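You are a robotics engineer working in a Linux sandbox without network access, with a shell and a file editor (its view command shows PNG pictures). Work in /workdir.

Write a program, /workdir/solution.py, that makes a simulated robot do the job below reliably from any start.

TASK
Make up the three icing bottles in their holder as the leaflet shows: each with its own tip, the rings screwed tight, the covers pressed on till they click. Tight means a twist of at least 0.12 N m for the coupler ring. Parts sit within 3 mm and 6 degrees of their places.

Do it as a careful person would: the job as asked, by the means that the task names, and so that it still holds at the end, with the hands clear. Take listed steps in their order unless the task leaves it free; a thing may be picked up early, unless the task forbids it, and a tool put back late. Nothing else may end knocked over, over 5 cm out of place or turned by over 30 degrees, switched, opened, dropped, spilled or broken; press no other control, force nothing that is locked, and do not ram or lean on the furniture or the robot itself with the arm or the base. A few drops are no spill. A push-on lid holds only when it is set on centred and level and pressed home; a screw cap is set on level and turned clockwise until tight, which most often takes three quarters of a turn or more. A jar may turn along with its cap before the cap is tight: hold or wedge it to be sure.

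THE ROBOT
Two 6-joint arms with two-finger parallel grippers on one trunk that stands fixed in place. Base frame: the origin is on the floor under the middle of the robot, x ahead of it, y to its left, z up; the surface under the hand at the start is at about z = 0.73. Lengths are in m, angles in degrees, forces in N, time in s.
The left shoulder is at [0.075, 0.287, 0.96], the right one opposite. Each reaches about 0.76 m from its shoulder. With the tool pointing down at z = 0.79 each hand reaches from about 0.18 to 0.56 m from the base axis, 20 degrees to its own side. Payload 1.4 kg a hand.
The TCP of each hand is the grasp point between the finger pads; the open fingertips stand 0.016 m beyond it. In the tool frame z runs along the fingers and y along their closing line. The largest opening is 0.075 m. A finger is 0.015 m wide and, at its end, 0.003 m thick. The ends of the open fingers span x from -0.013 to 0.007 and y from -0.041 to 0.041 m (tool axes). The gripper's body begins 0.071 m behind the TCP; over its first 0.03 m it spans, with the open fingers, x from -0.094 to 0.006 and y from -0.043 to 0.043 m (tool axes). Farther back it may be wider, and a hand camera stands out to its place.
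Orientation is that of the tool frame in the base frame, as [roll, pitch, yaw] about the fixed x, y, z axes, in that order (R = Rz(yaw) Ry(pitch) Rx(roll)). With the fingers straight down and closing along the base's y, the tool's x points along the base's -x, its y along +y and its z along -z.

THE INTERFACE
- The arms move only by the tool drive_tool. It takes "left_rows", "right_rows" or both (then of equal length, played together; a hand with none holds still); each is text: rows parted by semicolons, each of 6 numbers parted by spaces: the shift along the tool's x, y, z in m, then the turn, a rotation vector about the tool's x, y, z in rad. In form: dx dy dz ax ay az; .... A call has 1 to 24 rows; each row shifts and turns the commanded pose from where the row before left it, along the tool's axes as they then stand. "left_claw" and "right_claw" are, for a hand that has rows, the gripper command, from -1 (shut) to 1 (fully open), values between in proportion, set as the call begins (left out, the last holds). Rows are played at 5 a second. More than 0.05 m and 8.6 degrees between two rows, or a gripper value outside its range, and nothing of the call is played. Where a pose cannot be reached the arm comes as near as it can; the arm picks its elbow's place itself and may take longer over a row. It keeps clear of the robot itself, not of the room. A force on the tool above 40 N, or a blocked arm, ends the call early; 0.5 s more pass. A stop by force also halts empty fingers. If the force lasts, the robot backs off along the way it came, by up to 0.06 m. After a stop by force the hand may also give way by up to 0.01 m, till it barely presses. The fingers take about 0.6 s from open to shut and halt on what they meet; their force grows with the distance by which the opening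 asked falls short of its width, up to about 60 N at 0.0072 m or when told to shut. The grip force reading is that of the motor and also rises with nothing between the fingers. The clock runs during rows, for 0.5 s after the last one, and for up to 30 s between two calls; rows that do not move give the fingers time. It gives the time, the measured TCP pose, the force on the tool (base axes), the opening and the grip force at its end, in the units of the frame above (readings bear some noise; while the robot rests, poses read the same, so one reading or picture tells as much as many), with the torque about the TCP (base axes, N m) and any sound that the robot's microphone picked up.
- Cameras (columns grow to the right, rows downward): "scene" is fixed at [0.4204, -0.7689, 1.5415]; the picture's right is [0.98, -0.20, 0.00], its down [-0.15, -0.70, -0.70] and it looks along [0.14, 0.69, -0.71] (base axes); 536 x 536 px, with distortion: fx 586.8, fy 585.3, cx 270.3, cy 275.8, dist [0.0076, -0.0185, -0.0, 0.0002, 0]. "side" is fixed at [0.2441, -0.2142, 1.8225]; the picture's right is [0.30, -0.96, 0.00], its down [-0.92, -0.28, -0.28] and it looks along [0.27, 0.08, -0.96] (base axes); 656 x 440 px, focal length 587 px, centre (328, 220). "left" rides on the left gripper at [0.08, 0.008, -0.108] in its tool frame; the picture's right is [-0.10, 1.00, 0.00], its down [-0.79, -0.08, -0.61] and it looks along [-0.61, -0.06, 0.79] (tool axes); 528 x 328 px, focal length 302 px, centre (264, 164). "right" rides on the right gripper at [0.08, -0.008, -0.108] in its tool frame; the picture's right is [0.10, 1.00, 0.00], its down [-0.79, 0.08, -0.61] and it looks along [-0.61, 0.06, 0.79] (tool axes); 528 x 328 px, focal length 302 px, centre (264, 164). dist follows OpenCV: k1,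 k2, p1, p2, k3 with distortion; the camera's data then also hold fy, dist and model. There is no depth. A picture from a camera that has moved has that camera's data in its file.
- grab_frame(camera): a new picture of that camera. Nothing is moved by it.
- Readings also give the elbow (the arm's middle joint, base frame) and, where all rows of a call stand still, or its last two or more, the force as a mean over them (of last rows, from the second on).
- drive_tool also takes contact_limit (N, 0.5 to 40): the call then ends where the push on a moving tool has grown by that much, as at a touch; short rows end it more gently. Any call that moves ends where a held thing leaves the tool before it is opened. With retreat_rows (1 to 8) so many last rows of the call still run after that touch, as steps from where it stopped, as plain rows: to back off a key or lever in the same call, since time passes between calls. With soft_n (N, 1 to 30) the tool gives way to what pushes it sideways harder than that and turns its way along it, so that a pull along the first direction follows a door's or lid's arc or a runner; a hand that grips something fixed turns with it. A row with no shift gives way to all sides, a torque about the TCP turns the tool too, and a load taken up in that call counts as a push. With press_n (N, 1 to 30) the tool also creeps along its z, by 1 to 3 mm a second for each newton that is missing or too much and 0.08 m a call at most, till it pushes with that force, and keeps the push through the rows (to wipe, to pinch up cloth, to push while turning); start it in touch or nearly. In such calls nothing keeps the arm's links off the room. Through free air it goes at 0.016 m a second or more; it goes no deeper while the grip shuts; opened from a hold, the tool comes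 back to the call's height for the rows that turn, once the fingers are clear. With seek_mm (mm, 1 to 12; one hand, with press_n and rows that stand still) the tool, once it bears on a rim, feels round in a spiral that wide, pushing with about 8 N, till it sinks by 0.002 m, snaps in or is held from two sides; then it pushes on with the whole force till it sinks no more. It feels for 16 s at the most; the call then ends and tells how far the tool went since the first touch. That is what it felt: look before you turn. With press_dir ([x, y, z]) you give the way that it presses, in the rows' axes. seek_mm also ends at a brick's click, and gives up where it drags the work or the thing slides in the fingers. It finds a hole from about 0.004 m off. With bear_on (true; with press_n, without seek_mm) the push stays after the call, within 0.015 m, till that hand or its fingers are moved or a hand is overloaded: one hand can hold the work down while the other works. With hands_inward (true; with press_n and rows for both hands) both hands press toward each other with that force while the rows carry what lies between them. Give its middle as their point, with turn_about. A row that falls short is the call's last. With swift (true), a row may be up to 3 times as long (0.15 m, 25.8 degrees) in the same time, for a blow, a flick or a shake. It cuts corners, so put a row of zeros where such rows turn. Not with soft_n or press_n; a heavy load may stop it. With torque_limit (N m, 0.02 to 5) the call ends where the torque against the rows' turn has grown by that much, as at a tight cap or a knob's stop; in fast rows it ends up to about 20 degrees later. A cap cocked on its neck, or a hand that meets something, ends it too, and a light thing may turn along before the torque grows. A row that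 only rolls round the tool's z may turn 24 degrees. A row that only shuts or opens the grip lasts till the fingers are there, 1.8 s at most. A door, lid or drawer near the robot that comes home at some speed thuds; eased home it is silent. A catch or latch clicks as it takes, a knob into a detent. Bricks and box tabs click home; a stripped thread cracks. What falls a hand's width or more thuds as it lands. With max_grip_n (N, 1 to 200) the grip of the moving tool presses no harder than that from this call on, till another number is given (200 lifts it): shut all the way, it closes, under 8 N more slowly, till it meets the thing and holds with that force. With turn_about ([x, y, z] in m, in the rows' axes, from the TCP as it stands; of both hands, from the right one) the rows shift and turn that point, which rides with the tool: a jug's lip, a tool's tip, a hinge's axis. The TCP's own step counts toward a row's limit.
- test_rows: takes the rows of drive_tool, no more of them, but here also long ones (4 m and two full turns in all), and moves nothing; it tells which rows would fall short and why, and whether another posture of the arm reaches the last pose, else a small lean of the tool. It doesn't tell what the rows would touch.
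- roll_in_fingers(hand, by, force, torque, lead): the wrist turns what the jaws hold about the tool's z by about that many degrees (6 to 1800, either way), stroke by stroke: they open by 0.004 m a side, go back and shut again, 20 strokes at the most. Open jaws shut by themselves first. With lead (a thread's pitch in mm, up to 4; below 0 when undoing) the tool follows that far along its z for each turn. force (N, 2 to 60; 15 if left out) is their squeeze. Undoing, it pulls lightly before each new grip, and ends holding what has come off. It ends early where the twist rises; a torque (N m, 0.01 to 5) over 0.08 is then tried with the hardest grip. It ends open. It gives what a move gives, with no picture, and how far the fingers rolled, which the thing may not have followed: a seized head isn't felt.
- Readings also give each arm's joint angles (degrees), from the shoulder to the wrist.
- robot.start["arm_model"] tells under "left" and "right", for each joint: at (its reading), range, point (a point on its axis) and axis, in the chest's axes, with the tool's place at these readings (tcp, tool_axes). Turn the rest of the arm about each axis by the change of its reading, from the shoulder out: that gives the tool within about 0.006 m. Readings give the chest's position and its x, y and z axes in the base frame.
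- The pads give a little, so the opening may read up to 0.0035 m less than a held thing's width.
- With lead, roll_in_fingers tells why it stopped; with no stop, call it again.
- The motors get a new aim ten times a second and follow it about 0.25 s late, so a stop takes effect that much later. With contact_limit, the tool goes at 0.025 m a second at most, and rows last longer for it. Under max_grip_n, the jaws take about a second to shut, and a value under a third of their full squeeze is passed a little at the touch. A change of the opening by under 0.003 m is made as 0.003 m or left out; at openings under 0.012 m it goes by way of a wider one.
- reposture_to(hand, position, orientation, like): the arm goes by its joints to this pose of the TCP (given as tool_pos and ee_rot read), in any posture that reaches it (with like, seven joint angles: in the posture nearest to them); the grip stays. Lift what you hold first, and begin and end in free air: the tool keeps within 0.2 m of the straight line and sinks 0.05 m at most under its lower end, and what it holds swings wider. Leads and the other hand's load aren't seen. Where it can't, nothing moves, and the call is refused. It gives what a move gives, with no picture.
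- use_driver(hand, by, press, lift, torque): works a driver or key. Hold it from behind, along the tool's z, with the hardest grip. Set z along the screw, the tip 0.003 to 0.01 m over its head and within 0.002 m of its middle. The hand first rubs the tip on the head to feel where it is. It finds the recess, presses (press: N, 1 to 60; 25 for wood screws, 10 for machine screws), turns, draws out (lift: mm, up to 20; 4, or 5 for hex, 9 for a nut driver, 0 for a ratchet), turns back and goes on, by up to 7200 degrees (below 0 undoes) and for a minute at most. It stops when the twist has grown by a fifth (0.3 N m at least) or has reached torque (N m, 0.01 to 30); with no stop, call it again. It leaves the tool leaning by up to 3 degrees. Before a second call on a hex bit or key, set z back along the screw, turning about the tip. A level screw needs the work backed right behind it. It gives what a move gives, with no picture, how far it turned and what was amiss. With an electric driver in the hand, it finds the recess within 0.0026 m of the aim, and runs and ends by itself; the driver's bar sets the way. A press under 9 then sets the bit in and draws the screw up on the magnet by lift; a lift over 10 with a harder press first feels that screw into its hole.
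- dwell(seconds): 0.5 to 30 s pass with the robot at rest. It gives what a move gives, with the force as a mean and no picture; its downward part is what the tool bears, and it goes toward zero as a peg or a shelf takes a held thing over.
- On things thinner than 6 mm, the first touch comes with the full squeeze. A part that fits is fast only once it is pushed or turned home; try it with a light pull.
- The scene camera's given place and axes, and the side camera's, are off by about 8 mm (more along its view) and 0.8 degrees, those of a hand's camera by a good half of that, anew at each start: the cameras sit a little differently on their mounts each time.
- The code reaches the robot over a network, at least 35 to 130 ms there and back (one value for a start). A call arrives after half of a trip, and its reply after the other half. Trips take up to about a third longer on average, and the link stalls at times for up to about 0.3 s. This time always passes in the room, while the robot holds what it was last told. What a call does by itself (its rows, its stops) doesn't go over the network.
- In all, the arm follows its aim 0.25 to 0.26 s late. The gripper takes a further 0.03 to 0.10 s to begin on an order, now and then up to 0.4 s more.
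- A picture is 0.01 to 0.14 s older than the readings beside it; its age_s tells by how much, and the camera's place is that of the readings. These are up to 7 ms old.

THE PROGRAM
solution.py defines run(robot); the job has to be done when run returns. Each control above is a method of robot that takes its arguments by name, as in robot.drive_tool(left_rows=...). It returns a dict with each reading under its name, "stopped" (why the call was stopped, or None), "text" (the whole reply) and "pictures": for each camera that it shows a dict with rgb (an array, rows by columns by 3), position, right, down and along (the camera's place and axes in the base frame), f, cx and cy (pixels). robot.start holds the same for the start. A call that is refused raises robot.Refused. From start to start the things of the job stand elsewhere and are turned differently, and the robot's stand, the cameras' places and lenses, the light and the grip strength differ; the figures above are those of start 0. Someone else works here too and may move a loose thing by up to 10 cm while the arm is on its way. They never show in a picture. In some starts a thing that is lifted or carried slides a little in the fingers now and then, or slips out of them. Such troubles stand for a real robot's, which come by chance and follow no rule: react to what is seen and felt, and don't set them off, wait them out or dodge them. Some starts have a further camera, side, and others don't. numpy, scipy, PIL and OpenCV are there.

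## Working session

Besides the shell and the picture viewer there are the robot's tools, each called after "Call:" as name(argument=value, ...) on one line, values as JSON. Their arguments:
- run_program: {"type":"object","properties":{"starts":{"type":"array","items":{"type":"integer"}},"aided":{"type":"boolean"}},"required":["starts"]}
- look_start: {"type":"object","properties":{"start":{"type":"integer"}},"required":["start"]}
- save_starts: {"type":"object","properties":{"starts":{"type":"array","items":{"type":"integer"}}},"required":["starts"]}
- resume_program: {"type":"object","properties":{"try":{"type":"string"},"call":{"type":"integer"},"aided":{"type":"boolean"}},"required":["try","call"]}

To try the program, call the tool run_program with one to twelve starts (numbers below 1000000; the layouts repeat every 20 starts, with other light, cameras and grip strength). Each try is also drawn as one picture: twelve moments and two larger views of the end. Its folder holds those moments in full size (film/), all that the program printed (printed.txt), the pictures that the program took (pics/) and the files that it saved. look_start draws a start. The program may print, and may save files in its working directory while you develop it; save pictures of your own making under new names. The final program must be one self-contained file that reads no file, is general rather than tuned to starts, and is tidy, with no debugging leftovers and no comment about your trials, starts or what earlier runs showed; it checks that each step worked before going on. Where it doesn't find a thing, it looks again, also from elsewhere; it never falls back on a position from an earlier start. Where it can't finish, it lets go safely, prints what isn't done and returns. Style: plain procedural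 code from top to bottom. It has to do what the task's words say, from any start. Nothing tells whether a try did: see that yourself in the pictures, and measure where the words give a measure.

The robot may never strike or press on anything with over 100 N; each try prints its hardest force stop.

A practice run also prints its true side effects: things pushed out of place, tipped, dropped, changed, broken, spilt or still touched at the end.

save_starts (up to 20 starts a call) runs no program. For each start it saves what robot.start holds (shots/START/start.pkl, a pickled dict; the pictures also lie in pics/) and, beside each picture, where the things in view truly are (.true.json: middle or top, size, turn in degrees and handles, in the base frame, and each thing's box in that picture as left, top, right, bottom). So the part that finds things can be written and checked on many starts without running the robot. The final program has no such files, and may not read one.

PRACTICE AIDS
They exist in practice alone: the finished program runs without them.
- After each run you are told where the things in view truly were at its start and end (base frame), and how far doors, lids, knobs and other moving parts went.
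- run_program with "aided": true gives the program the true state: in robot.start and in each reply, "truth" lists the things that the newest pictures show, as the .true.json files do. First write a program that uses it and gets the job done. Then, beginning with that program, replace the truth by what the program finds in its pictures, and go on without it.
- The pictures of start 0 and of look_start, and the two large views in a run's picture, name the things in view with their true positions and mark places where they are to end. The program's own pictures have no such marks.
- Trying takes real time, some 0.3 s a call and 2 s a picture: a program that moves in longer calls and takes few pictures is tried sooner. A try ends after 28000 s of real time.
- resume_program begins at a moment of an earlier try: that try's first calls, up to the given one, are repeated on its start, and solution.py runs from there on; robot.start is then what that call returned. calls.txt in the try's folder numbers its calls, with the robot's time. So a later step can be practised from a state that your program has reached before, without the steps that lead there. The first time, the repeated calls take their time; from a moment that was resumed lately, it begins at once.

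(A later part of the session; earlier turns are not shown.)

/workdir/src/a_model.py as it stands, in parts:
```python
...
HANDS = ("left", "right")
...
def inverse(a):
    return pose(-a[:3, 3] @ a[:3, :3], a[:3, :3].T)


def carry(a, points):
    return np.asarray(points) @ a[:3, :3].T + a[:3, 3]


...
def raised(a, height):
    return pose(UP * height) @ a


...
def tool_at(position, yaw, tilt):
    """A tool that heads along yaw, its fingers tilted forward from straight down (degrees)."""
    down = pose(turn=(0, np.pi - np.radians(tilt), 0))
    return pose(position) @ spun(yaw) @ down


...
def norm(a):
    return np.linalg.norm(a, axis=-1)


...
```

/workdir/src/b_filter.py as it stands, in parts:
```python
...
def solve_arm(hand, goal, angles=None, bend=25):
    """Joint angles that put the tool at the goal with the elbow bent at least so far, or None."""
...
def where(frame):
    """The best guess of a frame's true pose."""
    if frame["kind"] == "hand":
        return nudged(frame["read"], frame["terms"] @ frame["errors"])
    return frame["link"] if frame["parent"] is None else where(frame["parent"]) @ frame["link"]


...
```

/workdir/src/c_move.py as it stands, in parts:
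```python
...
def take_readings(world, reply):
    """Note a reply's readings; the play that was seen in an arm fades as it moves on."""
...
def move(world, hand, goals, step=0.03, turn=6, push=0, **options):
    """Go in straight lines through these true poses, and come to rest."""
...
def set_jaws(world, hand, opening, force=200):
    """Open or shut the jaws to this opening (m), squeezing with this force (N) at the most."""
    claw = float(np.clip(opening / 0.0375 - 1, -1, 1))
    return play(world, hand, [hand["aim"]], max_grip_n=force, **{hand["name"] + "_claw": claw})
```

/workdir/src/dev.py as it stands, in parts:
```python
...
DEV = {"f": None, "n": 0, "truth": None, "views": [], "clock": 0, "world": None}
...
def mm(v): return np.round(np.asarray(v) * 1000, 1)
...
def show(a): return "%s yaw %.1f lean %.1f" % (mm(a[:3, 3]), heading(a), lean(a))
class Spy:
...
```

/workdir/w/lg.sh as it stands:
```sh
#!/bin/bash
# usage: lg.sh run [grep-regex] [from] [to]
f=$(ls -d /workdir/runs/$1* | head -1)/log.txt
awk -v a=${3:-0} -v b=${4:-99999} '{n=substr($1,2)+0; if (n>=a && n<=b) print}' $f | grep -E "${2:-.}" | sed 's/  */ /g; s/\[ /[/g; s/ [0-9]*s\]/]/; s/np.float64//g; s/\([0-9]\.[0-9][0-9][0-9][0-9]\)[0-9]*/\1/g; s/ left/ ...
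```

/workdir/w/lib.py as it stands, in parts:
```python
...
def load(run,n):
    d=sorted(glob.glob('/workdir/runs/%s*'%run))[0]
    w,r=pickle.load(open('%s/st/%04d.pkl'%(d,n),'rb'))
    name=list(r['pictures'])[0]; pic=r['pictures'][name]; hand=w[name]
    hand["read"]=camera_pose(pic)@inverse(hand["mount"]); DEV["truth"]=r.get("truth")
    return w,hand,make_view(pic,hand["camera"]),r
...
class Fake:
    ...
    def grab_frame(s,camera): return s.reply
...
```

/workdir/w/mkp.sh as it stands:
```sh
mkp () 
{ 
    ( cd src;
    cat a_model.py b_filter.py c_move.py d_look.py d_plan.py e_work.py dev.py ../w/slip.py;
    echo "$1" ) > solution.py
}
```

```bash
cd /workdir && W=220 w/lg.sh 036_start321 " est |lower|settle|set_jaws|TROUB|REPLY|PART|plan" 300 345 | head -30; cat > w/slip.py <<'E'

def run(robot):
    world, r = pickle.load(open(STATE, "rb")); spy = Spy(robot); world["robot"] = spy; DEV["reply"] = r
    hand = [world[n] for n in HANDS if world[n]["held"]][0]; thing = hand["held"]; n = hand["name"]
    if FORCE: r = set_jaws(world, hand, 0, FORCE); print("grip", hand["width"], r[n + "_finger_force"])
    if WAIT: take_readings(world, spy.dwell(seconds=WAIT))
    start = where(hand)
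    def rel():
        r = spy.grab_frame(camera=n); t = min(r["truth"], key=lambda t: norm(np.array(t["centre"]) - where(thing)[:3, 3]) + (thing["kind"] not in t["name"]))
        return mm(carry(inverse(where(hand)), t["centre"])).tolist(), t["tilt"], t["yaw"]
    print(rel())
    try:
        for k in range(REPS):
            for g in (raised(start, 0.15), raised(start, 0.01)):
                r = move(world, hand, [g], STEP); print(k, r["clock"], hand["width"], r[n + "_finger_force"], rel())
    except Trouble as t: print(t, DEV["clock"], [l for l in DEV["reply"]["text"].split("\n") if "stopped" in l or "heard" in l], show(where(hand)), rel())
E
. w/mkp.sh; mkp "STATE='/workdir/runs/036_start321/st/0313.pkl'; FORCE=35; WAIT=5; STEP=0.008; REPS=3"; ls runs/036_start321/st/031*
```

```text
[300] plan_carry (0) ring 2 ('right', np.int64(25), np.int64(10), np.int64(20))
[303] r2 est [596.7 -220.2 745.8] lean 0.0 true-est [0.3 0.2 0.2] yaw 180.0 tilt 0
[305] r2 est [596.6 -220.1 745.8] lean 0.0 true-est [0.4 0.1 0.2] yaw 180.0 tilt 0
[309] settle (3) R at [587.2 -227.6 757.1] yaw 9.8 lean 154.9 miss [-1. 0.1 0.7] [-0. 0.1 0.2] lag [-1.1 -0.3 -3.3] [-0.3 0.3 0.1] F [-1.1, -0.1, 0.6] w 59.6 g 0.0
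[310] set_jaws (1) R at [587.4 -228.4 755.7] yaw 9.6 lean 155.0 lag [-1.3 0.5 -1.9] [-0.1 0.2 0.3] F [1.4, -0.2, 3.4] w 36.4 g 21.0
[311] set_jaws (1) R at [587.4 -228.1 756. ] yaw 9.8 lean 155.0 lag [-1.3 0.2 -2.2] [-0.2 0.2 0.1] F [1.5, -0.4, 0.3] w 36.4 g 15.0
[313] r2 est [594.1 -220.4 759.3] lean 0.7 true-est [0.9 0.4 0.7] yaw -180.0 tilt 0
[314] REPLY drive_tool stopped in row 7 (right hand): the held thing L the tool; the commanded pose is now the measured one ['stopped in row 7 (right hand): the held thing left the tool; the commanded pose is now the mea
[314] TROUBLE the ring 2 slipped out
[320] find (0) ring 2 beat 0.00 -> 0.89 r2 est [588.2 -222. 745.8] lean 0.0 true-est [-0.2 0. 0.2] yaw -173.0 tilt 0
[321] plan_carry (0) ring 2 ('right', np.int64(25), np.int64(10), np.int64(20))
[324] r2 est [588.3 -222.1 745.8] lean 0.0 true-est [-0.3 0.1 0.2] yaw -173.0 tilt 0
[326] r2 est [588.2 -222. 745.8] lean 0.0 true-est [-0.2 -0. 0.2] yaw -173.0 tilt 0
[329] settle (2) R at [577.2 -229.3 757.3] yaw 9.9 lean 154.9 miss [0.6 -0.2 0.4] [-0.1 0.1 0.1] lag [-0.6 0.7 -3.3] [0.1 0.4 -0.2] F [-0.3, 0.4, 0.5] w 59.6 g 0.0
[330] set_jaws (1) R at [576.9 -229.1 755.5] yaw 9.7 lean 155.2 lag [-0.3 0.5 -1.5] [0.2 0.1 0. ] F [0.3, 0.0, 0.7] w 35.6 g 6.3
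[331] set_jaws (1) R at [577. -229.2 755.5] yaw 9.7 lean 155.1 lag [-0.4 0.6 -1.5] [0.2 0.2 0. ] F [0.1, 0.5, 0.7] w 35.4 g 14.8
[333] r2 est [582.9 -221.9 757.2] lean 0.9 true-est [0.1 -0.1 0.8] yaw -171.0 tilt 1
[335] r2 est [530.1 -46. 905.1] lean 1.0 true-est [-0.1 0. -0.1] yaw -161.0 tilt 1
[338] r2 est [530.7 -45.8 900.8] lean 0.9 true-est [0.3 0.8 0.2] yaw -161.0 tilt 0
[339] r2 est [530.9 -45.7 900.6] lean 0.9 true-est [0.1 0.7 0.4] yaw -161.0 tilt 0
[341] settle (2) R at [523.9 -54.7 911.8] yaw 19.9 lean 154.8 miss [-0.4 0. -1.9] [0.3 0.4 0.1] lag [2. 1.3 2.8] [0.4 -0.5 -0.4] F [0.7, 0.5, -1.1] w 35.2 g 14.6
runs/036_start321/st/0313.pkl
runs/036_start321/st/0318.pkl
```

Call:
resume_program(try="036_start321", call=313, aided=true)

```text
start 321: the program ran to its end; ended at 458 s after 5 calls; force stops 0; side effects: none; picture: runs/037_start321/film.png
truly, at the start (base frame, m): marble bottle holder middle [0.532, 0.035, 0.761], turned -90.0 degrees; pink icing bottle middle [0.582, 0.335, 0.793], turned -84.0 degrees; gold piping tip middle [0.597, -0.15, 0.759], turned -90.0 degrees; green icing bottle middle [0.542, 0.235, 0.793], turned -99.0 degrees; silver piping tip middle [0.447, -0.15, 0.759], turned -90.0 degrees; yellow icing bottle middle [0.472, 0.335, 0.793], turned -76.0 degrees; black piping tip middle [0.522, -0.15, 0.759], turned -90.0 degrees; coupler ring middle [0.447, -0.22, 0.746], turned 180.0 degrees; tip cover middle [0.447, -0.285, 0.748], turned 180.0 degrees; coupler ring middle [0.522, -0.22, 0.746], turned 180.0 degrees; tip cover middle [0.522, -0.285, 0.748], turned 180.0 degrees; coupler ring middle [0.597, -0.22, 0.746], turned 180.0 degrees; tip cover middle [0.597, -0.285, 0.748], turned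 180.0 degrees; bottle board middle [0.522, 0.035, 0.734], turned -90.0 degrees
truly, at the end (base frame, m): marble bottle holder middle [0.532, 0.035, 0.761], turned -90.0 degrees; pink icing bottle middle [0.531, 0.116, 0.802], turned -90.0 degrees; gold piping tip middle [0.531, 0.116, 0.868], turned -72.0 degrees; green icing bottle middle [0.531, 0.035, 0.802], turned -90.0 degrees; silver piping tip middle [0.532, 0.035, 0.868], turned -81.0 degrees; yellow icing bottle middle [0.533, -0.046, 0.802], turned -90.0 degrees; black piping tip middle [0.533, -0.046, 0.868], turned -86.0 degrees; coupler ring middle [0.447, -0.22, 0.746], turned 180.0 degrees; tip cover middle [0.447, -0.285, 0.748], turned 180.0 degrees; coupler ring middle [0.522, -0.22, 0.746], turned 180.0 degrees; tip cover middle [0.522, -0.285, 0.748], turned 180.0 degrees; coupler ring middle [0.593, -0.221, 0.746], turned -171.0 degrees; tip cover middle [0.597, -0.285, 0.748], turned 180.0 degrees; icing bottle leaflet middle [0.807, -0.248, 0.863], turned -79.0 degrees; bottle board middle [0.522, 0.035, 0.734], turned -90.0 degrees
grip 0.0362 31.5
([-5.6, 6.8, 13.7], 0, -180.0)
the ring 2 slipped out 457.6 ['stopped in row 8 (right hand): the held thing left the tool; the commanded pose is now the measured one'] [ 585.6 -229.5  829.7] yaw 9.6 lean 155.6 ([26.6, 7.3, 79.9], 0, -171.0)
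```

```bash
cd /workdir && cat > w/t25.py <<'E'
exec(open('/workdir/w/lib.py').read())
w=pickle.load(open('/workdir/runs/036_start400/cp_0026.pkl','rb'))[0]
h=w["right"]
for y in (-0.3,-0.15,0,0.08):
  for x in (0.28,0.32,0.36,0.40,0.44,0.48):
    yaw=np.degrees(np.arctan2(y+0.287,x-0.075))
    ok=[t for t in range(-50,71,5) if all(solve_arm(h,tool_at((x,y,z),yaw,t),bend=45) is not None for z in (0.735,0.80))]
    print(x,y,round(yaw),ok and (ok[0],ok[-1]),end=' | ')
  print()
E
python3 w/t25.py; grep -h "find.*beat 0.00 -> " runs/02[347]*/log.txt runs/036*/log.txt | awk '{n=substr($1,2)+0; if (n>30) print}' | sed 's/  */ /g' | cut -c1-130; python3 - <<'E'
import cv2,numpy as np
a=cv2.imread('start0/pics/000_side.png'); b=cv2.imread('start0/pics/000_scene.png')
cv2.imwrite('w/m.png',np.hstack([cv2.resize(a,None,fx=536/440,fy=536/440),b]))
E
```

```text
0.28 -0.3 -4 (-45, 30) | 0.32 -0.3 -3 (-40, 40) | 0.36 -0.3 -3 (-30, 50) | 0.4 -0.3 -2 (-25, 55) | 0.44 -0.3 -2 (-15, 60) | 0.48 -0.3 -2 (-10, 65) | 
0.28 -0.15 34 (-35, 40) | 0.32 -0.15 29 (-30, 50) | 0.36 -0.15 26 (-25, 55) | 0.4 -0.15 23 (-20, 60) | 0.44 -0.15 21 (-15, 65) | 0.48 -0.15 19 (-5, 65) | 
0.28 0 54 (-20, 60) | 0.32 0 50 (-15, 60) | 0.36 0 45 (-10, 65) | 0.4 0 41 (0, 65) | 0.44 0 38 (5, 70) | 0.48 0 35 (15, 70) | 
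0.28 0.08 61 (-5, 65) | 0.32 0.08 56 (0, 70) | 0.36 0.08 52 (5, 70) | 0.4 0.08 48 (15, 70) | 0.44 0.08 45 (20, 70) | 0.48 0.08 42 (25, 70) | 
[263 380s] find (0) gold tip beat 0.00 -> 0.79 gt est [ 509.5 -166. 758.9] lean 0.0 true-est [ 0.5 -0. 0.1] yaw -89.0 tilt 0
[218 315s] find (0) silver tip beat 0.00 -> 0.62 st est [ 535.6 -156.1 758.8] lean 0.0 true-est [0.4 0.1 0.2] yaw -91.0 tilt 0
[320 462s] find (0) ring 2 beat 0.00 -> 0.89 r2 est [ 588.2 -222. 745.8] lean 0.0 true-est [-0.2 0. 0.2] yaw -173.0 tilt 0
[269 368s] find (0) gold tip beat 0.00 -> 0.77 gt est [601.7 -63.4 758.9] lean 0.0 true-est [0.3 0.4 0.1] yaw -90.0 tilt 0
```

View /workdir/w/m.png

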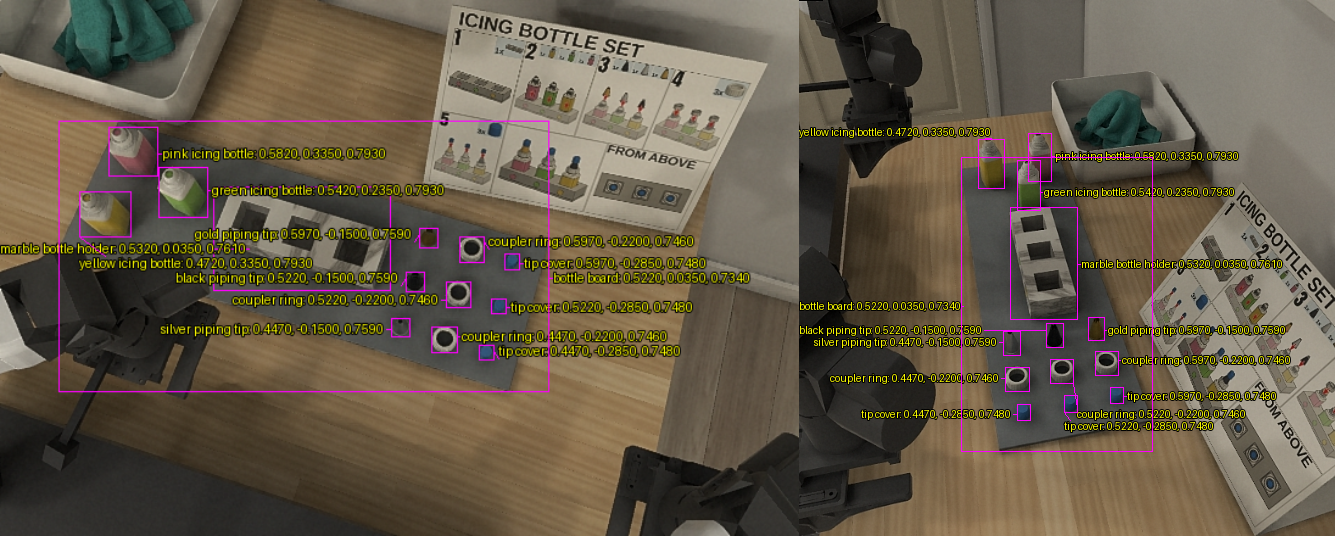

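```bash
cd /workdir && cat mk.sh && wc -l src/*.py && cat src/a_model.py
```

```text
#!/bin/bash
# mk.sh final | dev [checkpoint [steps]]
cd /workdir/src; F="a_model.py b_filter.py c_move.py d_look.py d_plan.py e_work.py"
if [ "$1" = final ]; then cat $F > ../solution.py; else cat $F dev.py hooks.py > ../solution.py; echo "RESUME = '${2:+/workdir/runs/$2}'; STEPS = ${3:-0}" >> ../solution.py; fi
python3 -m py_compile ../solution.py && python3 -m pyflakes ../solution.py 2>/dev/null | head
  178 src/a_model.py
  357 src/b_filter.py
  163 src/c_move.py
  170 src/d_look.py
  184 src/d_plan.py
   51 src/dev.py
  409 src/e_work.py
   24 src/exp1.py
   81 src/exp2.py
   15 src/exp3.py
   75 src/hooks.py
   27 src/inject.py
    9 src/run1.py
   17 src/run2.py
    7 src/run3.py
   31 src/run4.py
   14 src/run5.py
   19 src/run6.py
   17 src/run7.py
 1848 total
"""Make up three icing bottles in their holder.

The hand cameras match outlines of the known parts to the edges in their pictures. One filter
holds where every part is and how far each arm truly lies from its readings.
"""
import itertools
import re

import cv2
import numpy as np
from scipy.spatial.transform import Rotation

HANDS = ("left", "right")
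UP = np.array([0.0, 0.0, 1.0])
TABLE = 0.73

# The leaflet: each bottle's tip, and the bottle's pocket counted leftward from the middle one.
LEAFLET = {"yellow": ("black", -1), "green": ("silver", 0), "pink": ("gold", 1)}

# ---------------------------------------------------------------- shapes (mm)

# Turned parts: (height, half flat side, radius, is a visible line), from the foot up the outside.
PROFILES = {
    "bottle": [(0, 13.5, 0, 0), (0, 13.5, 8.3, 0), (71.7, 13.5, 8.3, 1), (79.8, 13.5, 8.3, 0),
               (86.8, 0, 17, 0), (86.9, 0, 14.3, 0), (99, 0, 14.3, 0), (99, 0, 10, 0),
               (108.5, 0, 9, 0), (110.5, 0, 7.8, 0), (110.5, 0, 5.7, 1), (100, 0, 5.7, 0)],
    "tip": [(0, 0, 0, 0), (0, 0, 14.2, 0), (1.5, 0, 14.1, 0), (1.6, 0, 12.4, 0), (10, 0, 11.7, 0),
            (41.7, 0, 4, 0), (41.7, 0, 3.2, 1), (40, 0, 3.2, 0)],
    "ring": [(0, 0, 15.5, 0), (0, 0, 18.7, 0), (13.2, 0, 18.8, 0), (16.2, 0, 17.1, 0),
             (16.2, 0, 12.8, 1), (13, 0, 12.8, 0)],
    "cover": [(0, 0, 0, 0), (0, 0, 10.1, 0), (16.3, 0, 9.9, 0), (19.8, 0, 7.8, 0), (19.8, 0, 0, 0)],
}
HOLDER = (42, 128, 45)  # half depth, half length, height
POCKET_PITCH, POCKET_HALF, POCKET_FLOOR = 82, 23.3, 9
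DOT_RADIUS, DOT_HEIGHT = 10, 23.2
BOARD = (118.8, 368.5, 8)
# A finger's outline in the tool frame: (x, distance out from its pad, z).
FINGER = np.array([(-39, 0, -24.6), (-6.9, 0, 14.4), (5, 0, 16), (5.9, 2.7, 16),
                   (6, 7.6, -11.5), (6.3, 20.5, -42.9)])
RADII = {"holder": 42, "bottle": 22, "tip": 13, "ring": 19, "cover": 10}
# Balls that hold each kind: (height of the centre, radius).
BALLS = {"holder": (23, 137), "bottle": (55, 63), "tip": (20, 26), "ring": (8, 21),
         "cover": (10, 16), "hand": (-60, 130), "board": (0, 0)}


# ---------------------------------------------------------------- poses

def pose(position=(0, 0, 0), turn=(0, 0, 0)):
    """The 4x4 pose of a position and a rotation vector or matrix."""
    out = np.eye(4)
    out[:3, :3] = turn if np.ndim(turn) == 2 else cv2.Rodrigues(np.array(turn, float))[0]
    out[:3, 3] = position
    return out


def inverse(a):
    return pose(-a[:3, 3] @ a[:3, :3], a[:3, :3].T)


def carry(a, points):
    return np.asarray(points) @ a[:3, :3].T + a[:3, 3]


def nudged(a, twist):
    """Pose a, shifted and turned about its own origin along the base axes."""
    return pose(a[:3, 3] + twist[:3], pose(turn=twist[3:])[:3, :3] @ a[:3, :3])


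def gap(a, b):
    """The twist that nudges pose a to pose b."""
    turn = Rotation.from_matrix(b[:3, :3] @ a[:3, :3].T).as_rotvec()
    return np.r_[b[:3, 3] - a[:3, 3], turn]


def raised(a, height):
    return pose(UP * height) @ a


def spun(degrees):
    return pose(turn=UP * np.radians(degrees))


def tool_at(position, yaw, tilt):
    """A tool that heads along yaw, its fingers tilted forward from straight down (degrees)."""
    down = pose(turn=(0, np.pi - np.radians(tilt), 0))
    return pose(position) @ spun(yaw) @ down


def heading(a):
    return np.degrees(np.arctan2(-a[0, 1], a[1, 1]))


def norm(a):
    return np.linalg.norm(a, axis=-1)


# ---------------------------------------------------------------- outlines and solids

def turned_mesh(kind, sides=48):
    angle = (np.arange(sides) + 0.5) * 2 * np.pi / sides
    circle = np.c_[np.cos(angle), np.sin(angle)]
    return np.array([np.c_[flat * np.sign(circle) + radius * circle, np.full(sides, z)]
                     for z, flat, radius, _ in PROFILES[kind]])


MESHES = {kind: turned_mesh(kind) for kind in PROFILES}


def rectangle(y, half_x, half_y, z):
    return np.array([(sx * half_x, y + sy * half_y, z)
                     for sx, sy in ((-1, -1), (1, -1), (1, 1), (-1, 1))], float)


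def outline(thing, eye):
    """Both ends of the lines that a thing may show to an eye, in its own frame (mm)."""
    kind = thing["kind"]
    if kind in PROFILES:
        here = MESHES[kind]
        beside = np.roll(here, -1, 1)
        normal = np.cross(beside[1:] - here[:-1], here[1:] - beside[:-1])
        middle = (here[1:] + here[:-1] + beside[1:] + beside[:-1]) / 4
        facing = (normal * (eye - middle)).sum(2) > 0
        marked = np.array([row[3] for row in PROFILES[kind][1:-1]], bool)[:, None]
        along = facing != np.roll(facing, 1, 1)
        around = (facing[1:] != facing[:-1]) | (marked & facing[1:])
        return (np.r_[here[:-1][along], here[1:-1][around]],
                np.r_[here[1:][along], beside[1:-1][around]])
    if kind == "hand":
        fingers = [(FINGER + (0, thing["width"] * 500, 0)) * (1, sign, 1) for sign in (-1, 1)]
        return np.vstack([f[:-1] for f in fingers]), np.vstack([f[1:] for f in fingers])
    if kind == "board":
        start = rectangle(0, *BOARD)
        end = np.roll(start, -1, 0)
        middle = (start + end)[:, :2] / 2
        near = (middle * (eye[:2] - middle)).sum(1) > 0
        drop = np.outer(near, UP * BOARD[2])
        return start - drop, end - drop
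    loops = [rectangle(0, *HOLDER[:2], 0), rectangle(0, *HOLDER)]
    angle = np.arange(24) * np.pi / 12
    for y in (-POCKET_PITCH, 0, POCKET_PITCH):
        loops.append(rectangle(y, POCKET_HALF, POCKET_HALF, HOLDER[2]))
        loops.append(np.c_[np.full(24, -HOLDER[0] - 0.3), y + DOT_RADIUS * np.cos(angle),
                           DOT_HEIGHT + DOT_RADIUS * np.sin(angle)])
    return (np.vstack(loops + loops[:1]),
            np.vstack([np.roll(loop, -1, 0) for loop in loops] + loops[1:2]))


def least(*values):
    return np.min(np.broadcast_arrays(*values), axis=0)


def depth_inside(thing, points):
    """About how deep points of a thing's own frame lie in it; negative outside (mm)."""
    kind = thing["kind"]
    x, y, z = np.abs(points[..., 0]), np.abs(points[..., 1]), points[..., 2]
    if kind == "hand":
        x, out = points[..., 0], y - thing["width"] * 500
        thick = np.interp(z, (-60, -43, -11.5, 16), (27, 22, 8, 3))
        finger = least(out, thick - out, 6.5 - x, 16.5 - z, z + 75, (x + 20 - 0.85 * z) * 0.76,
                       x + 90)
        rack = least(8 - x, x + 94, np.maximum(45, thing["width"] * 500 + 27) - y, -52 - z, z + 101)
        wrist = least(40 - np.hypot(x + 45, y), -100 - z, z + 250)
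        stalk = least(7 - np.hypot(y, z + 108), x, 80 - x)
        camera = 24 - np.sqrt((x - 86) ** 2 + y ** 2 + (z + 116) ** 2)
        return np.max([finger, rack, wrist, stalk, camera], axis=0)
    if kind == "board":
        return least(BOARD[0] - x, BOARD[1] - y, BOARD[2] - z)
    if kind == "holder":
        pocket = np.maximum(x, np.minimum(y, np.abs(y - POCKET_PITCH))) - POCKET_HALF
        return least(HOLDER[0] - x, HOLDER[1] - y, z, HOLDER[2] - z,
                     np.maximum(pocket, POCKET_FLOOR - z))
    rows = np.array(PROFILES[kind], float)
    flank = rows[1:np.argmax(rows[:, 0]) + 1]
    heights = flank[:, 0] + np.arange(len(flank)) * 1e-3
    flat, radius = np.interp(z, heights, flank[:, 1]), np.interp(z, heights, flank[:, 2])
    wall = radius - np.hypot(np.maximum(x - flat, 0), np.maximum(y - flat, 0))
    hole = np.hypot(x, y) - rows[-1, 2] if kind == "ring" else np.inf
    return least(wall, z, heights[-1] - z, hole)
```

```bash
cd /workdir && cat src/b_filter.py src/c_move.py
```

```text
# ---------------------------------------------------------------- the arms

JOINTS = [0, 1, 3, 4, 5, 6]  # the third entry of the readings is no joint


def arm_chain(hand, angles):
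    """The tool pose at these joint angles, and its twist for a radian of each joint."""
    moved, points, axes = hand["chest"], [], []
    for point, axis, change in zip(hand["points"], hand["axes"], np.radians(angles - hand["zero"])):
        points.append(carry(moved, point))
        axes.append(moved[:3, :3] @ axis)
        turn = pose(turn=axis * change)
        turn[:3, 3] = point - turn[:3, :3] @ point
        moved = moved @ turn
    tool = moved @ hand["tool"]
    return tool, np.r_[np.cross(axes, tool[:3, 3] - np.array(points)).T, np.array(axes).T]


def solve_arm(hand, goal, angles=None, bend=25):
    """Joint angles that put the tool at the goal with the elbow bent at least so far, or None."""
    angles = hand["zero"] if angles is None else angles
    low, high = hand["limits"].T.copy()
    low[2] = bend
    for _ in range(20):
        tool, jacobian = arm_chain(hand, angles)
        miss = gap(tool, goal)
        if norm(miss[:3]) < 3e-4 and norm(miss[3:]) < 2e-3:
            return angles
        step = np.linalg.solve(jacobian.T @ jacobian + 1e-5 * np.eye(6), jacobian.T @ miss)
        step *= min(1, 0.4 / np.abs(step).max())
        angles = np.clip(angles + np.degrees(step), low, high)
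    return None


def error_terms(hand, angles):
    """How the unknowns of an arm twist its tool: joint zeros, wrist, stand and passing play."""
    tool, jacobian = arm_chain(hand, angles)
    return np.hstack([jacobian, np.kron(np.eye(2), tool[:3, :3]), np.eye(6), np.eye(6)])


# ---------------------------------------------------------------- the filter

def spread(shift, turn):
    """Variances of a pose from its spread in mm and in degrees, each one value or three."""
    return np.r_[np.ones(3) * shift / 1000, np.ones(3) * np.radians(turn)] ** 2


PLAY = spread(0.9, 0.25)
ARM_DOUBT = np.r_[np.radians([0.6, 0.7, 0.7, 1.3, 1.3, 1.3]) ** 2,
                  spread(3, (1.2, 1.2, 2.5)), spread(4, 0.5), PLAY]


def add_frame(world, variances, **frame):
    """Enter a hand, camera or thing, with its unknowns, in the filter."""
    size = len(world["doubt"])
    frame["slots"] = np.arange(size, size + len(variances))
    world["doubt"] = np.pad(world["doubt"], (0, len(variances)))
    world["doubt"][frame["slots"], frame["slots"]] = variances
    world["frames"].append(frame)
    return frame


def attach(world, thing, parent, link, variances):
    """Say anew where a thing is on its parent (None for the base), and how surely."""
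    thing.update(parent=parent, link=link, known=True)
    slots = thing["slots"]
    world["doubt"][slots] = world["doubt"][:, slots] = 0
    world["doubt"][slots, slots] = variances


def loosen(world, thing, variances):
    world["doubt"][thing["slots"], thing["slots"]] += variances


def where(frame):
    """The best guess of a frame's true pose."""
    if frame["kind"] == "hand":
        return nudged(frame["read"], frame["terms"] @ frame["errors"])
    return frame["link"] if frame["parent"] is None else where(frame["parent"]) @ frame["link"]


def sensitivity(world, frame):
    """The twist of a frame about the base origin for a unit of each unknown."""
    out = np.zeros((6, len(world["doubt"])))
    while frame is not None:
        at = where(frame)
        is_hand = frame["kind"] == "hand"
        own = frame["terms"] if is_hand else np.kron(np.eye(2), at[:3, :3])
        out[:, frame["slots"]] = np.r_[own[:3] + np.cross(at[:3, 3], own[3:].T).T, own[3:]]
        frame = None if is_hand else frame["parent"]
    return out


def correct(world, change):
    for frame in world["frames"]:
        step = change[frame["slots"]]
        if frame["kind"] == "hand":
            frame["errors"] = frame["errors"] + step
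        else:
            frame["link"] = frame["link"] @ pose(step[:3], step[3:])


def snapshot(world):
    return [dict(frame) for frame in world["frames"]], world["doubt"].copy()


def restore(world, saved):
    for frame, old in zip(world["frames"], saved[0]):
        frame.update(old)
    world["doubt"] = saved[1].copy()


def known_things(world):
    return [frame for frame in world["frames"] if frame.get("known")]


def standing_things(world):
    return [thing for thing in known_things(world)
            if thing["parent"] is None or thing["parent"]["kind"] != "hand"]


# ---------------------------------------------------------------- pictures

CHANNELS = np.float32([[0.33, 0.33, 0.33], [1, -1, 0], [0.5, 0.5, -1]]).T


def camera_pose(picture):
    axes = np.array([picture["right"], picture["down"], picture["along"]]).T
    return pose(picture["position"], Rotation.from_matrix(axes).as_matrix())


def make_view(picture, camera):
    smooth = cv2.GaussianBlur(picture["rgb"].astype(np.float32), (0, 0), 0.6)
    return {"camera": camera, "image": smooth, "focal": picture["f"],
            "centre": np.array([picture["cx"], picture["cy"]]) - 0.5}


def project(view, eye, points):
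    local = carry(inverse(eye), points)
    return local[..., :2] / np.maximum(local[..., 2:], 1e-3) * view["focal"] + view["centre"]


def in_picture(view, pixels):
    size = view["image"].shape[1::-1]
    return ((pixels > 2) & (pixels < np.subtract(size, 3))).all(-1)


def covered_by(thing, at, eye, points, margin):
    """Which points a thing at this pose covers, seen from the eye, by more than a margin (mm)."""
    length = norm(eye[:3, 3] - points)
    ray = (eye[:3, 3] - points) / length[:, None]
    height, radius = np.array(BALLS[thing["kind"]]) / 1000
    offset = carry(at, UP * height) - points
    nearest = (offset * ray).sum(1)
    half = np.sqrt(np.maximum(radius ** 2 - norm(offset) ** 2 + nearest ** 2, 0))
    first, last = np.maximum(nearest - half, 0.001), np.minimum(nearest + half, length - 0.04)
    covered = first < last
    if covered.any():
        steps = np.linspace(0, 1, min(60, int(radius / 0.0012))) ** 1.5
        along = first[covered, None] + (last - first)[covered, None] * steps
        inside = carry(inverse(at), points[covered, None] + along[..., None] * ray[covered, None])
        covered[covered.copy()] = depth_inside(thing, inside * 1000).max(1) > margin
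    return covered


def hidden(world, eye, points, own=None):
    """Which points are covered, seen from the eye, by the known things or by a hand."""
    covered = np.zeros(len(points), bool)
    for thing in known_things(world) + [world[name] for name in HANDS]:
        if thing is not own or thing["kind"] != "hand":
            margin = 0.15 if thing is own else -0.8 if thing["kind"] == "hand" else 0
            rest = ~covered
            covered[rest] = covered_by(thing, where(thing), eye, points[rest], margin)
    return covered


def outline_points(view, eye, thing, at, spacing=2.5):
    """Points and directions along a thing's outline, about evenly spaced in the picture."""
    start, end = (carry(at, ends / 1000)
                  for ends in outline(thing, carry(inverse(at), eye[:3, 3]) * 1000))
    length = norm(project(view, eye, start) - project(view, eye, end))
    length = np.minimum(length, norm(end - start) * (400 if thing["kind"] == "board" else 5000))
    total = np.r_[0, np.cumsum(length)]
    marks = np.arange(spacing / 2, total[-1], spacing)
    line = np.searchsorted(total, marks) - 1
    runs = (end - start)[line]
    points = start[line] + runs * ((marks - total[line]) / length[line])[:, None]
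    return points, runs / norm(runs)[:, None]


def visible_outline(world, view, thing):
    """The part of a thing's outline that the picture should show, in the thing's own frame."""
    eye, at = where(view["camera"]), where(thing)
    points, runs = outline_points(view, eye, thing, at)
    keep = in_picture(view, project(view, eye, points)) & (carry(inverse(eye), points)[:, 2] > 0.04)
    keep[keep] = ~hidden(world, eye, points[keep], thing)
    return carry(inverse(at), points[keep]), runs[keep] @ at[:3, :3]


def pixels_and_normals(view, eye, points, runs):
    pixels = project(view, eye, points)
    along = project(view, eye, points + runs * 1e-4) - pixels
    along /= norm(along)[..., None] + 1e-12
    return pixels, along[..., ::-1] * (-1, 1)


def faintest_edge(thing):
    """The contrast at which an edge of this thing half counts: silver mirrors what is around it."""
    return 0.03 if thing["name"] == "silver tip" else 0.06


def nearest_edges(view, pixels, normals, reach, faintest):
    """For each pixel, how far along its normal the likeliest edge lies, and how clear it is."""
    far = np.ceil(2.5 * reach) + 1
    steps = np.arange(-far, far + 0.1, 0.5)
    colours = 0
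    for aside in (-1, 0, 1):
        spots = pixels + aside * normals[:, ::-1] * (1, -1)
        spots = (spots[:, None] + steps[:, None] * normals[:, None]).astype(np.float32)
        colours = colours + cv2.remap(view["image"], spots, None, cv2.INTER_LINEAR,
                                      borderMode=cv2.BORDER_REPLICATE) / 3
    slope = norm((colours[:, 2:] - colours[:, :-2]) @ CHANNELS)
    contrast = (slope / (colours[:, 1:-1].mean(2) + 25))[:, 1:-1] ** 2
    before, here, after = slope[:, :-2], slope[:, 1:-1], slope[:, 2:]
    clear = contrast / (contrast + faintest ** 2) * ((here >= after) & (here > before))
    offset = steps[2:-2] + 0.25 * np.clip(
        (before - after) / np.minimum(before - 2 * here + after, -1e-6), -1, 1)
    best = np.arange(len(pixels)), (clear * np.exp(-0.5 * (offset / reach) ** 2)).argmax(1)
    return offset[best], clear[best]


def outline_slack(eye, points, pixels):
    """How far, as a twist, an outline may mislead: blur makes a thing seem nearer or farther."""
    middle = points.mean(0)
    about = np.eye(6)
    about[:3, 3:] = np.cross(np.eye(3), middle)
    size = norm(pixels - pixels.mean(0)).mean()
    ray = np.r_[middle - eye[:3, 3], 0, 0, 0] * (0.006 + 0.45 / size)
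    turn = 0.15 + 20 / size
    return about @ np.diag(spread(0.15, turn)) @ about.T + np.outer(ray, ray)


def measure(world, view, thing, fit, first_reach):
    """Find the edges near a thing's outline, and how they depend on the filter's unknowns."""
    eye, at = where(view["camera"]), where(thing)
    points, runs = carry(at, fit["shown"][0]), fit["shown"][1] @ at[:3, :3].T
    points = points + fit["off"][:3] + np.cross(fit["off"][3:], points)
    pixels, normals = pixels_and_normals(view, eye, points, runs)
    local = carry(inverse(eye), points)
    pull = normals * view["focal"] / local[:, 2:]
    pull = np.c_[pull, -(pull * local[:, :2]).sum(1) / local[:, 2]] @ eye[:3, :3].T
    rows = np.c_[pull, np.cross(points, pull)]
    twist = sensitivity(world, thing) - sensitivity(world, view["camera"])
    slack = outline_slack(eye, points, pixels) * (thing["kind"] != "hand")
    unsure = np.sqrt(((rows @ (twist @ world["doubt"] @ twist.T + slack)) * rows).sum(1).mean())
    reach = max(1, 0.7 * fit["reach"]) if "reach" in fit else np.clip(unsure, 1.5, first_reach)
    offset, clear = nearest_edges(view, pixels, normals, reach, faintest_edge(thing))
    fit.update(rows=rows, twist=twist, slack=slack, reach=reach, clear=clear,
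               offset=offset + rows @ fit["off"], share=np.mean(clear * np.exp(-0.5 * offset ** 2)))


def match(world, view, things, reach=7, guess=0):
    """Update the filter so that these things' outlines lie on the picture's edges.

    Gives for each thing that is in sight the share of its outline that does, and its length.
    """
    prior, total = world["doubt"], np.zeros(len(world["doubt"])) + guess
    correct(world, total)
    fits = {thing["name"]: {"off": np.zeros(6)} for thing in things}
    for turn in range(7):
        seen = {}
        for thing in things:
            fit = fits[thing["name"]]
            if turn % 3 == 0:
                fit["shown"] = visible_outline(world, view, thing)
            if len(fit["shown"][0]) >= 8:
                measure(world, view, thing, fit, reach)
                seen[thing["name"]] = fit
        step = np.zeros_like(total)
        for _ in range(3):
            weight, push = np.zeros_like(prior), np.zeros_like(total)
            for fit in seen.values():
                rows, twist, noise = fit["rows"], fit["twist"], fit["reach"]
                miss = (fit["offset"] - rows @ (twist @ step + fit["off"])) / noise
                weighted = rows.T * fit["clear"] / (1 + 2 * miss ** 2) ** 2 / (1.2 * noise) ** 2
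                weighted = np.linalg.solve(np.eye(6) + weighted @ rows @ fit["slack"], weighted)
                fit["weighted"] = weighted
                weight += twist.T @ (weighted @ rows) @ twist
                push += twist.T @ (weighted @ fit["offset"])
            gain = np.linalg.solve(np.eye(len(prior)) + prior @ weight, prior)
            step = gain @ (push + weight @ total) - total
            for fit in seen.values():
                left = fit["offset"] - fit["rows"] @ (fit["twist"] @ step)
                fit["off"] = fit["slack"] @ (fit["weighted"] @ left)
        correct(world, step)
        total += step
    world["doubt"] = (gain + gain.T) / 2
    return {name: (fit["share"], len(fit["offset"])) for name, fit in seen.items()}


def overall(fits, things=None):
    """The share of all the outlines, or of these things' outlines, that lies on edges."""
    names = fits if things is None else [thing["name"] for thing in things]
    chosen = [fits[name] for name in names if name in fits]
    return sum(share * size for share, size in chosen) / (sum(size for _, size in chosen) + 1e-9)


def edge_map(view, blur, faintest=0.06):
    """How strongly each pixel's edge runs, by doubled direction."""
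    across, down = (cv2.Sobel(view["image"], cv2.CV_32F, *axis) / 8 @ CHANNELS
                    for axis in ((1, 0), (0, 1)))
    xx, yy, xy = (across ** 2).sum(2), (down ** 2).sum(2), (across * down).sum(2)
    scale = xx + yy + (0.8 * faintest * (view["image"].mean(2) + 25)) ** 2
    return cv2.GaussianBlur(np.dstack([xx - yy, 2 * xy]) / scale[..., None], (0, 0), blur)


def read_map(image, pixels):
    column = np.clip(np.rint(pixels[..., 0]), 0, image.shape[1] - 1).astype(int)
    row = np.clip(np.rint(pixels[..., 1]), 0, image.shape[0] - 1).astype(int)
    return image[row, column]


def edge_scores(view, edges, eye, points, runs, shifts):
    """How well an outline meets the edges for each of many shifts in space."""
    normals = pixels_and_normals(view, eye, points, runs)[1]
    doubled = np.c_[normals[:, 0] ** 2 - normals[:, 1] ** 2, 2 * normals.prod(1)]
    pixels = project(view, eye, points + shifts.reshape(len(shifts), -1, 3))
    return ((read_map(edges, pixels) * doubled).sum(2) * in_picture(view, pixels)).mean(1)


def grid(*ranges):
    return np.array(list(itertools.product(*ranges)), float)


def rough_guess(world, view, things):
    """A change of the unknowns that brings these things, moving as one, near their edges."""
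    eye = where(view["camera"])
    shown = [(where(thing), *visible_outline(world, view, thing)) for thing in things]
    points = np.vstack([carry(at, local) for at, local, _ in shown])
    runs = np.vstack([along @ at[:3, :3].T for at, _, along in shown])
    if len(points) < 8:
        return 0
    some = slice(None, None, len(points) // 250 + 1)
    points, runs = points[some], runs[some]
    twist = sensitivity(world, things[0]) - sensitivity(world, view["camera"])
    doubt = twist @ world["doubt"] @ twist.T + 1e-12 * np.eye(6)
    chance, middle, spreads = np.random.default_rng(0), np.zeros(6), doubt * 2
    for blur in (5, 4, 3, 2, 1.5):
        tried = chance.multivariate_normal(middle, spreads, 1000, check_valid="ignore")
        shifts = tried[:, None, :3] + np.cross(tried[:, None, 3:], points)
        edges = edge_map(view, blur, faintest_edge(things[0]))
        scores = edge_scores(view, edges, eye, points, runs, shifts)
        best = tried[np.argsort(scores)[-25:]]
        middle, spreads = best.mean(0), np.cov(best.T) + 0.1 * spreads
    return world["doubt"] @ twist.T @ np.linalg.solve(doubt, middle)


# ---------------------------------------------------------------- readings and moves

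class Trouble(Exception):
    """A step that could not be done."""


def new_world(robot):
    """The filter with both hands and their cameras, as the robot starts."""
    start = robot.start
    world = {"robot": robot, "frames": [], "doubt": np.zeros((0, 0)), "clicks": 0}
    for name in HANDS:
        model = start["arm_model"][name]
        axes = np.array(model["axis"], float)[JOINTS]
        limits = np.array(model["range"], float)[JOINTS] + (6, -6)
        tool = Rotation.from_matrix(np.transpose(model["tool_axes"])).as_matrix()
        hand = world[name] = add_frame(
            world, ARM_DOUBT, kind="hand", name=name, errors=np.zeros(24),
            held=None, grip=0, slipped=False,
            chest=pose(start["chest position"], np.transpose(start["chest axes"])),
            points=np.array(model["point"])[JOINTS], axes=axes / norm(axes)[:, None],
            zero=np.array(model["at"])[JOINTS], limits=limits, tool=pose(model["tcp"], tool),
            read=read_pose(start, name), aim=read_pose(start, name))
        hand["mount"] = inverse(hand["read"]) @ camera_pose(start["pictures"][name])
        hand["camera"] = add_frame(world, spread((3, 3, 5), 0.35), kind="camera", name=name,
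                                   parent=hand, link=hand["mount"], grey=None)
    names = ["holder", "board"]
    names += [f"{kind} {number}" for kind in ("ring", "cover") for number in "123"]
    for colour, (finish, _) in LEAFLET.items():
        names += [colour + " bottle", finish + " tip"]
    for name in names:
        kind = next(word for word in name.split() if word in BALLS)
        world[name] = add_frame(world, np.zeros(6), kind=kind, name=name, known=False, parent=None,
                                link=pose((0.5, 0, TABLE)))
    take_readings(world, start)
    return world


def read_pose(reply, name):
    turn = Rotation.from_euler("xyz", reply[name + "_ee_rot"], degrees=True)
    return pose(reply[name + "_tool_pos"], turn.as_matrix())


def take_readings(world, reply):
    """Note a reply's readings; the play that was seen in an arm fades as it moves on."""
    for name in HANDS:
        hand, read = world[name], read_pose(reply, name)
        moved = gap(hand["read"], read)
        keep = np.exp(-norm(moved[:3]) / 0.1 - norm(moved[3:]) / 0.5)
        slots = hand["slots"][-6:]
        world["doubt"][slots] *= keep
        world["doubt"][:, slots] *= keep
        world["doubt"][slots, slots] += (1 - keep ** 2) * PLAY
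        angles = np.array(reply[name + "_joint angles"])[JOINTS]
        hand.update(read=read, angles=angles, terms=error_terms(hand, angles),
                    errors=hand["errors"] * np.r_[np.ones(18), np.full(6, keep)],
                    width=reply[name + "_width"], torque=reply[name + "_moment"][2])
    world["clicks"] += len(re.findall("heard:.*(?:snap|click)", reply.get("text", "")))


def snap(world, hand):
    """A new picture from a hand's camera."""
    picture = world["robot"].grab_frame(camera=hand["name"])["pictures"][hand["name"]]
    hand["read"] = camera_pose(picture) @ inverse(hand["mount"])
    return make_view(picture, hand["camera"])


def between(a, b, step=0.03, turn=6):
    """Poses from just after a up to b, no more than a step (m) and a turn (degrees) apart."""
    twist = gap(a, b)
    count = int(max(norm(twist[:3]) / step, np.degrees(norm(twist[3:])) / turn)) + 1
    return [nudged(a, twist * (k + 1) / count) for k in range(count)]


def play(world, hand, aims, **options):
    """Lead a hand's command through these poses; gives the last reply."""
    name = hand["name"]
    for first in range(0, len(aims), 24):
        rows = []
        for aim in aims[first:first + 24]:
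            row = np.round(gap(hand["aim"], aim).reshape(2, 3) @ hand["aim"][:3, :3], 4)
            rows.append(" ".join(f"{value:.4f}" for value in row.ravel()))
            hand["aim"] = hand["aim"] @ pose(*row)
        reply = world["robot"].drive_tool(**{name + "_rows": "; ".join(rows)}, **options)
        take_readings(world, reply)
        reply["short"] = bool(reply["stopped"]) or "out of reach" in reply["text"]
        if reply["short"]:
            hand["aim"] = hand["read"] if reply["stopped"] else aim_for(hand, where(hand))
        lost = "left the tool" in reply["text"] or hand["width"] < hand["grip"] - 0.006
        if hand["held"] and lost:
            hand["slipped"] = True
            raise Trouble("the " + hand["held"]["name"] + " slipped out")
        if reply["short"]:
            take_readings(world, world["robot"].dwell(seconds=0.5))
            break
    return reply


STIFFNESS = np.array([80, 80, 80, 10, 10, 10])  # N m for a radian of each joint
BOTTLE_WEIGHT = 2


def aim_for(hand, goal, push=0):
    """The command at which the soft arm truly holds the tool at the goal, pushing down (N)."""
    angles = solve_arm(hand, goal, hand["angles"])
    angles = hand["angles"] if angles is None else angles
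    tool, jacobian = arm_chain(hand, angles)
    weight = BOTTLE_WEIGHT if hand["held"] and hand["held"]["kind"] == "bottle" else 0
    bent = arm_chain(hand, angles + np.degrees(jacobian[2] * (weight - push) / STIFFNESS))[0]
    return nudged(nudged(goal, -error_terms(hand, angles) @ hand["errors"]), gap(tool, bent))


def recall_aim(hand):
    """A free arm rests near its command: mend the note of it where a stop has put that off."""
    rest = aim_for(hand, where(hand))
    lag = gap(rest, hand["aim"])
    excess = max(norm(lag[:3]) / 0.016, np.degrees(norm(lag[3:])) / 2.2)
    if excess > 1:
        hand["aim"] = nudged(rest, 0.3 * lag / excess)


def move(world, hand, goals, step=0.03, turn=6, push=0, **options):
    """Go in straight lines through these true poses, and come to rest."""
    aims = [hand["aim"]]
    for goal in goals:
        aim = aim_for(hand, goal, push)
        if norm(gap(aims[-1], aim)) > 1e-4:
            aims += between(aims[-1], aim, step, turn)
    return play(world, hand, aims[1:] + aims[-1:] * 3, **options)


def settle(world, hand, goal, level, height):
    """Make up for the joints' friction till the tool truly stands at the goal."""
    for tries in range(16):
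        miss = gap(where(hand), goal)
        worst = max(norm(miss[:2]) / level, abs(miss[2]) / height, np.degrees(norm(miss[3:])) / 0.8)
        if worst < max(1, tries / 8):
            return
        play(world, hand, between(hand["aim"], nudged(hand["aim"], 0.7 * miss), 0.005))
    raise Trouble("the " + hand["name"] + " hand does not get to its place")


def bearing(hand):
    """How far the command lies below where the tool would float (m)."""
    return aim_for(hand, where(hand))[2, 3] - hand["aim"][2, 3]


def lower(world, hand, goal):
    """Go straight down in short steps till at the goal or held up."""
    for _ in range(60):
        miss = gap(where(hand), goal)
        if miss[2] > -0.0008 or bearing(hand) > 0.016:
            break
        nudge = 0.6 * miss
        nudge[2] = np.clip(nudge[2], -0.003, -0.001)
        play(world, hand, between(hand["aim"], nudged(hand["aim"], nudge), 0.002))


def set_jaws(world, hand, opening, force=200):
    """Open or shut the jaws to this opening (m), squeezing with this force (N) at the most."""
    claw = float(np.clip(opening / 0.0375 - 1, -1, 1))
    return play(world, hand, [hand["aim"]], max_grip_n=force, **{hand["name"] + "_claw": claw})
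```

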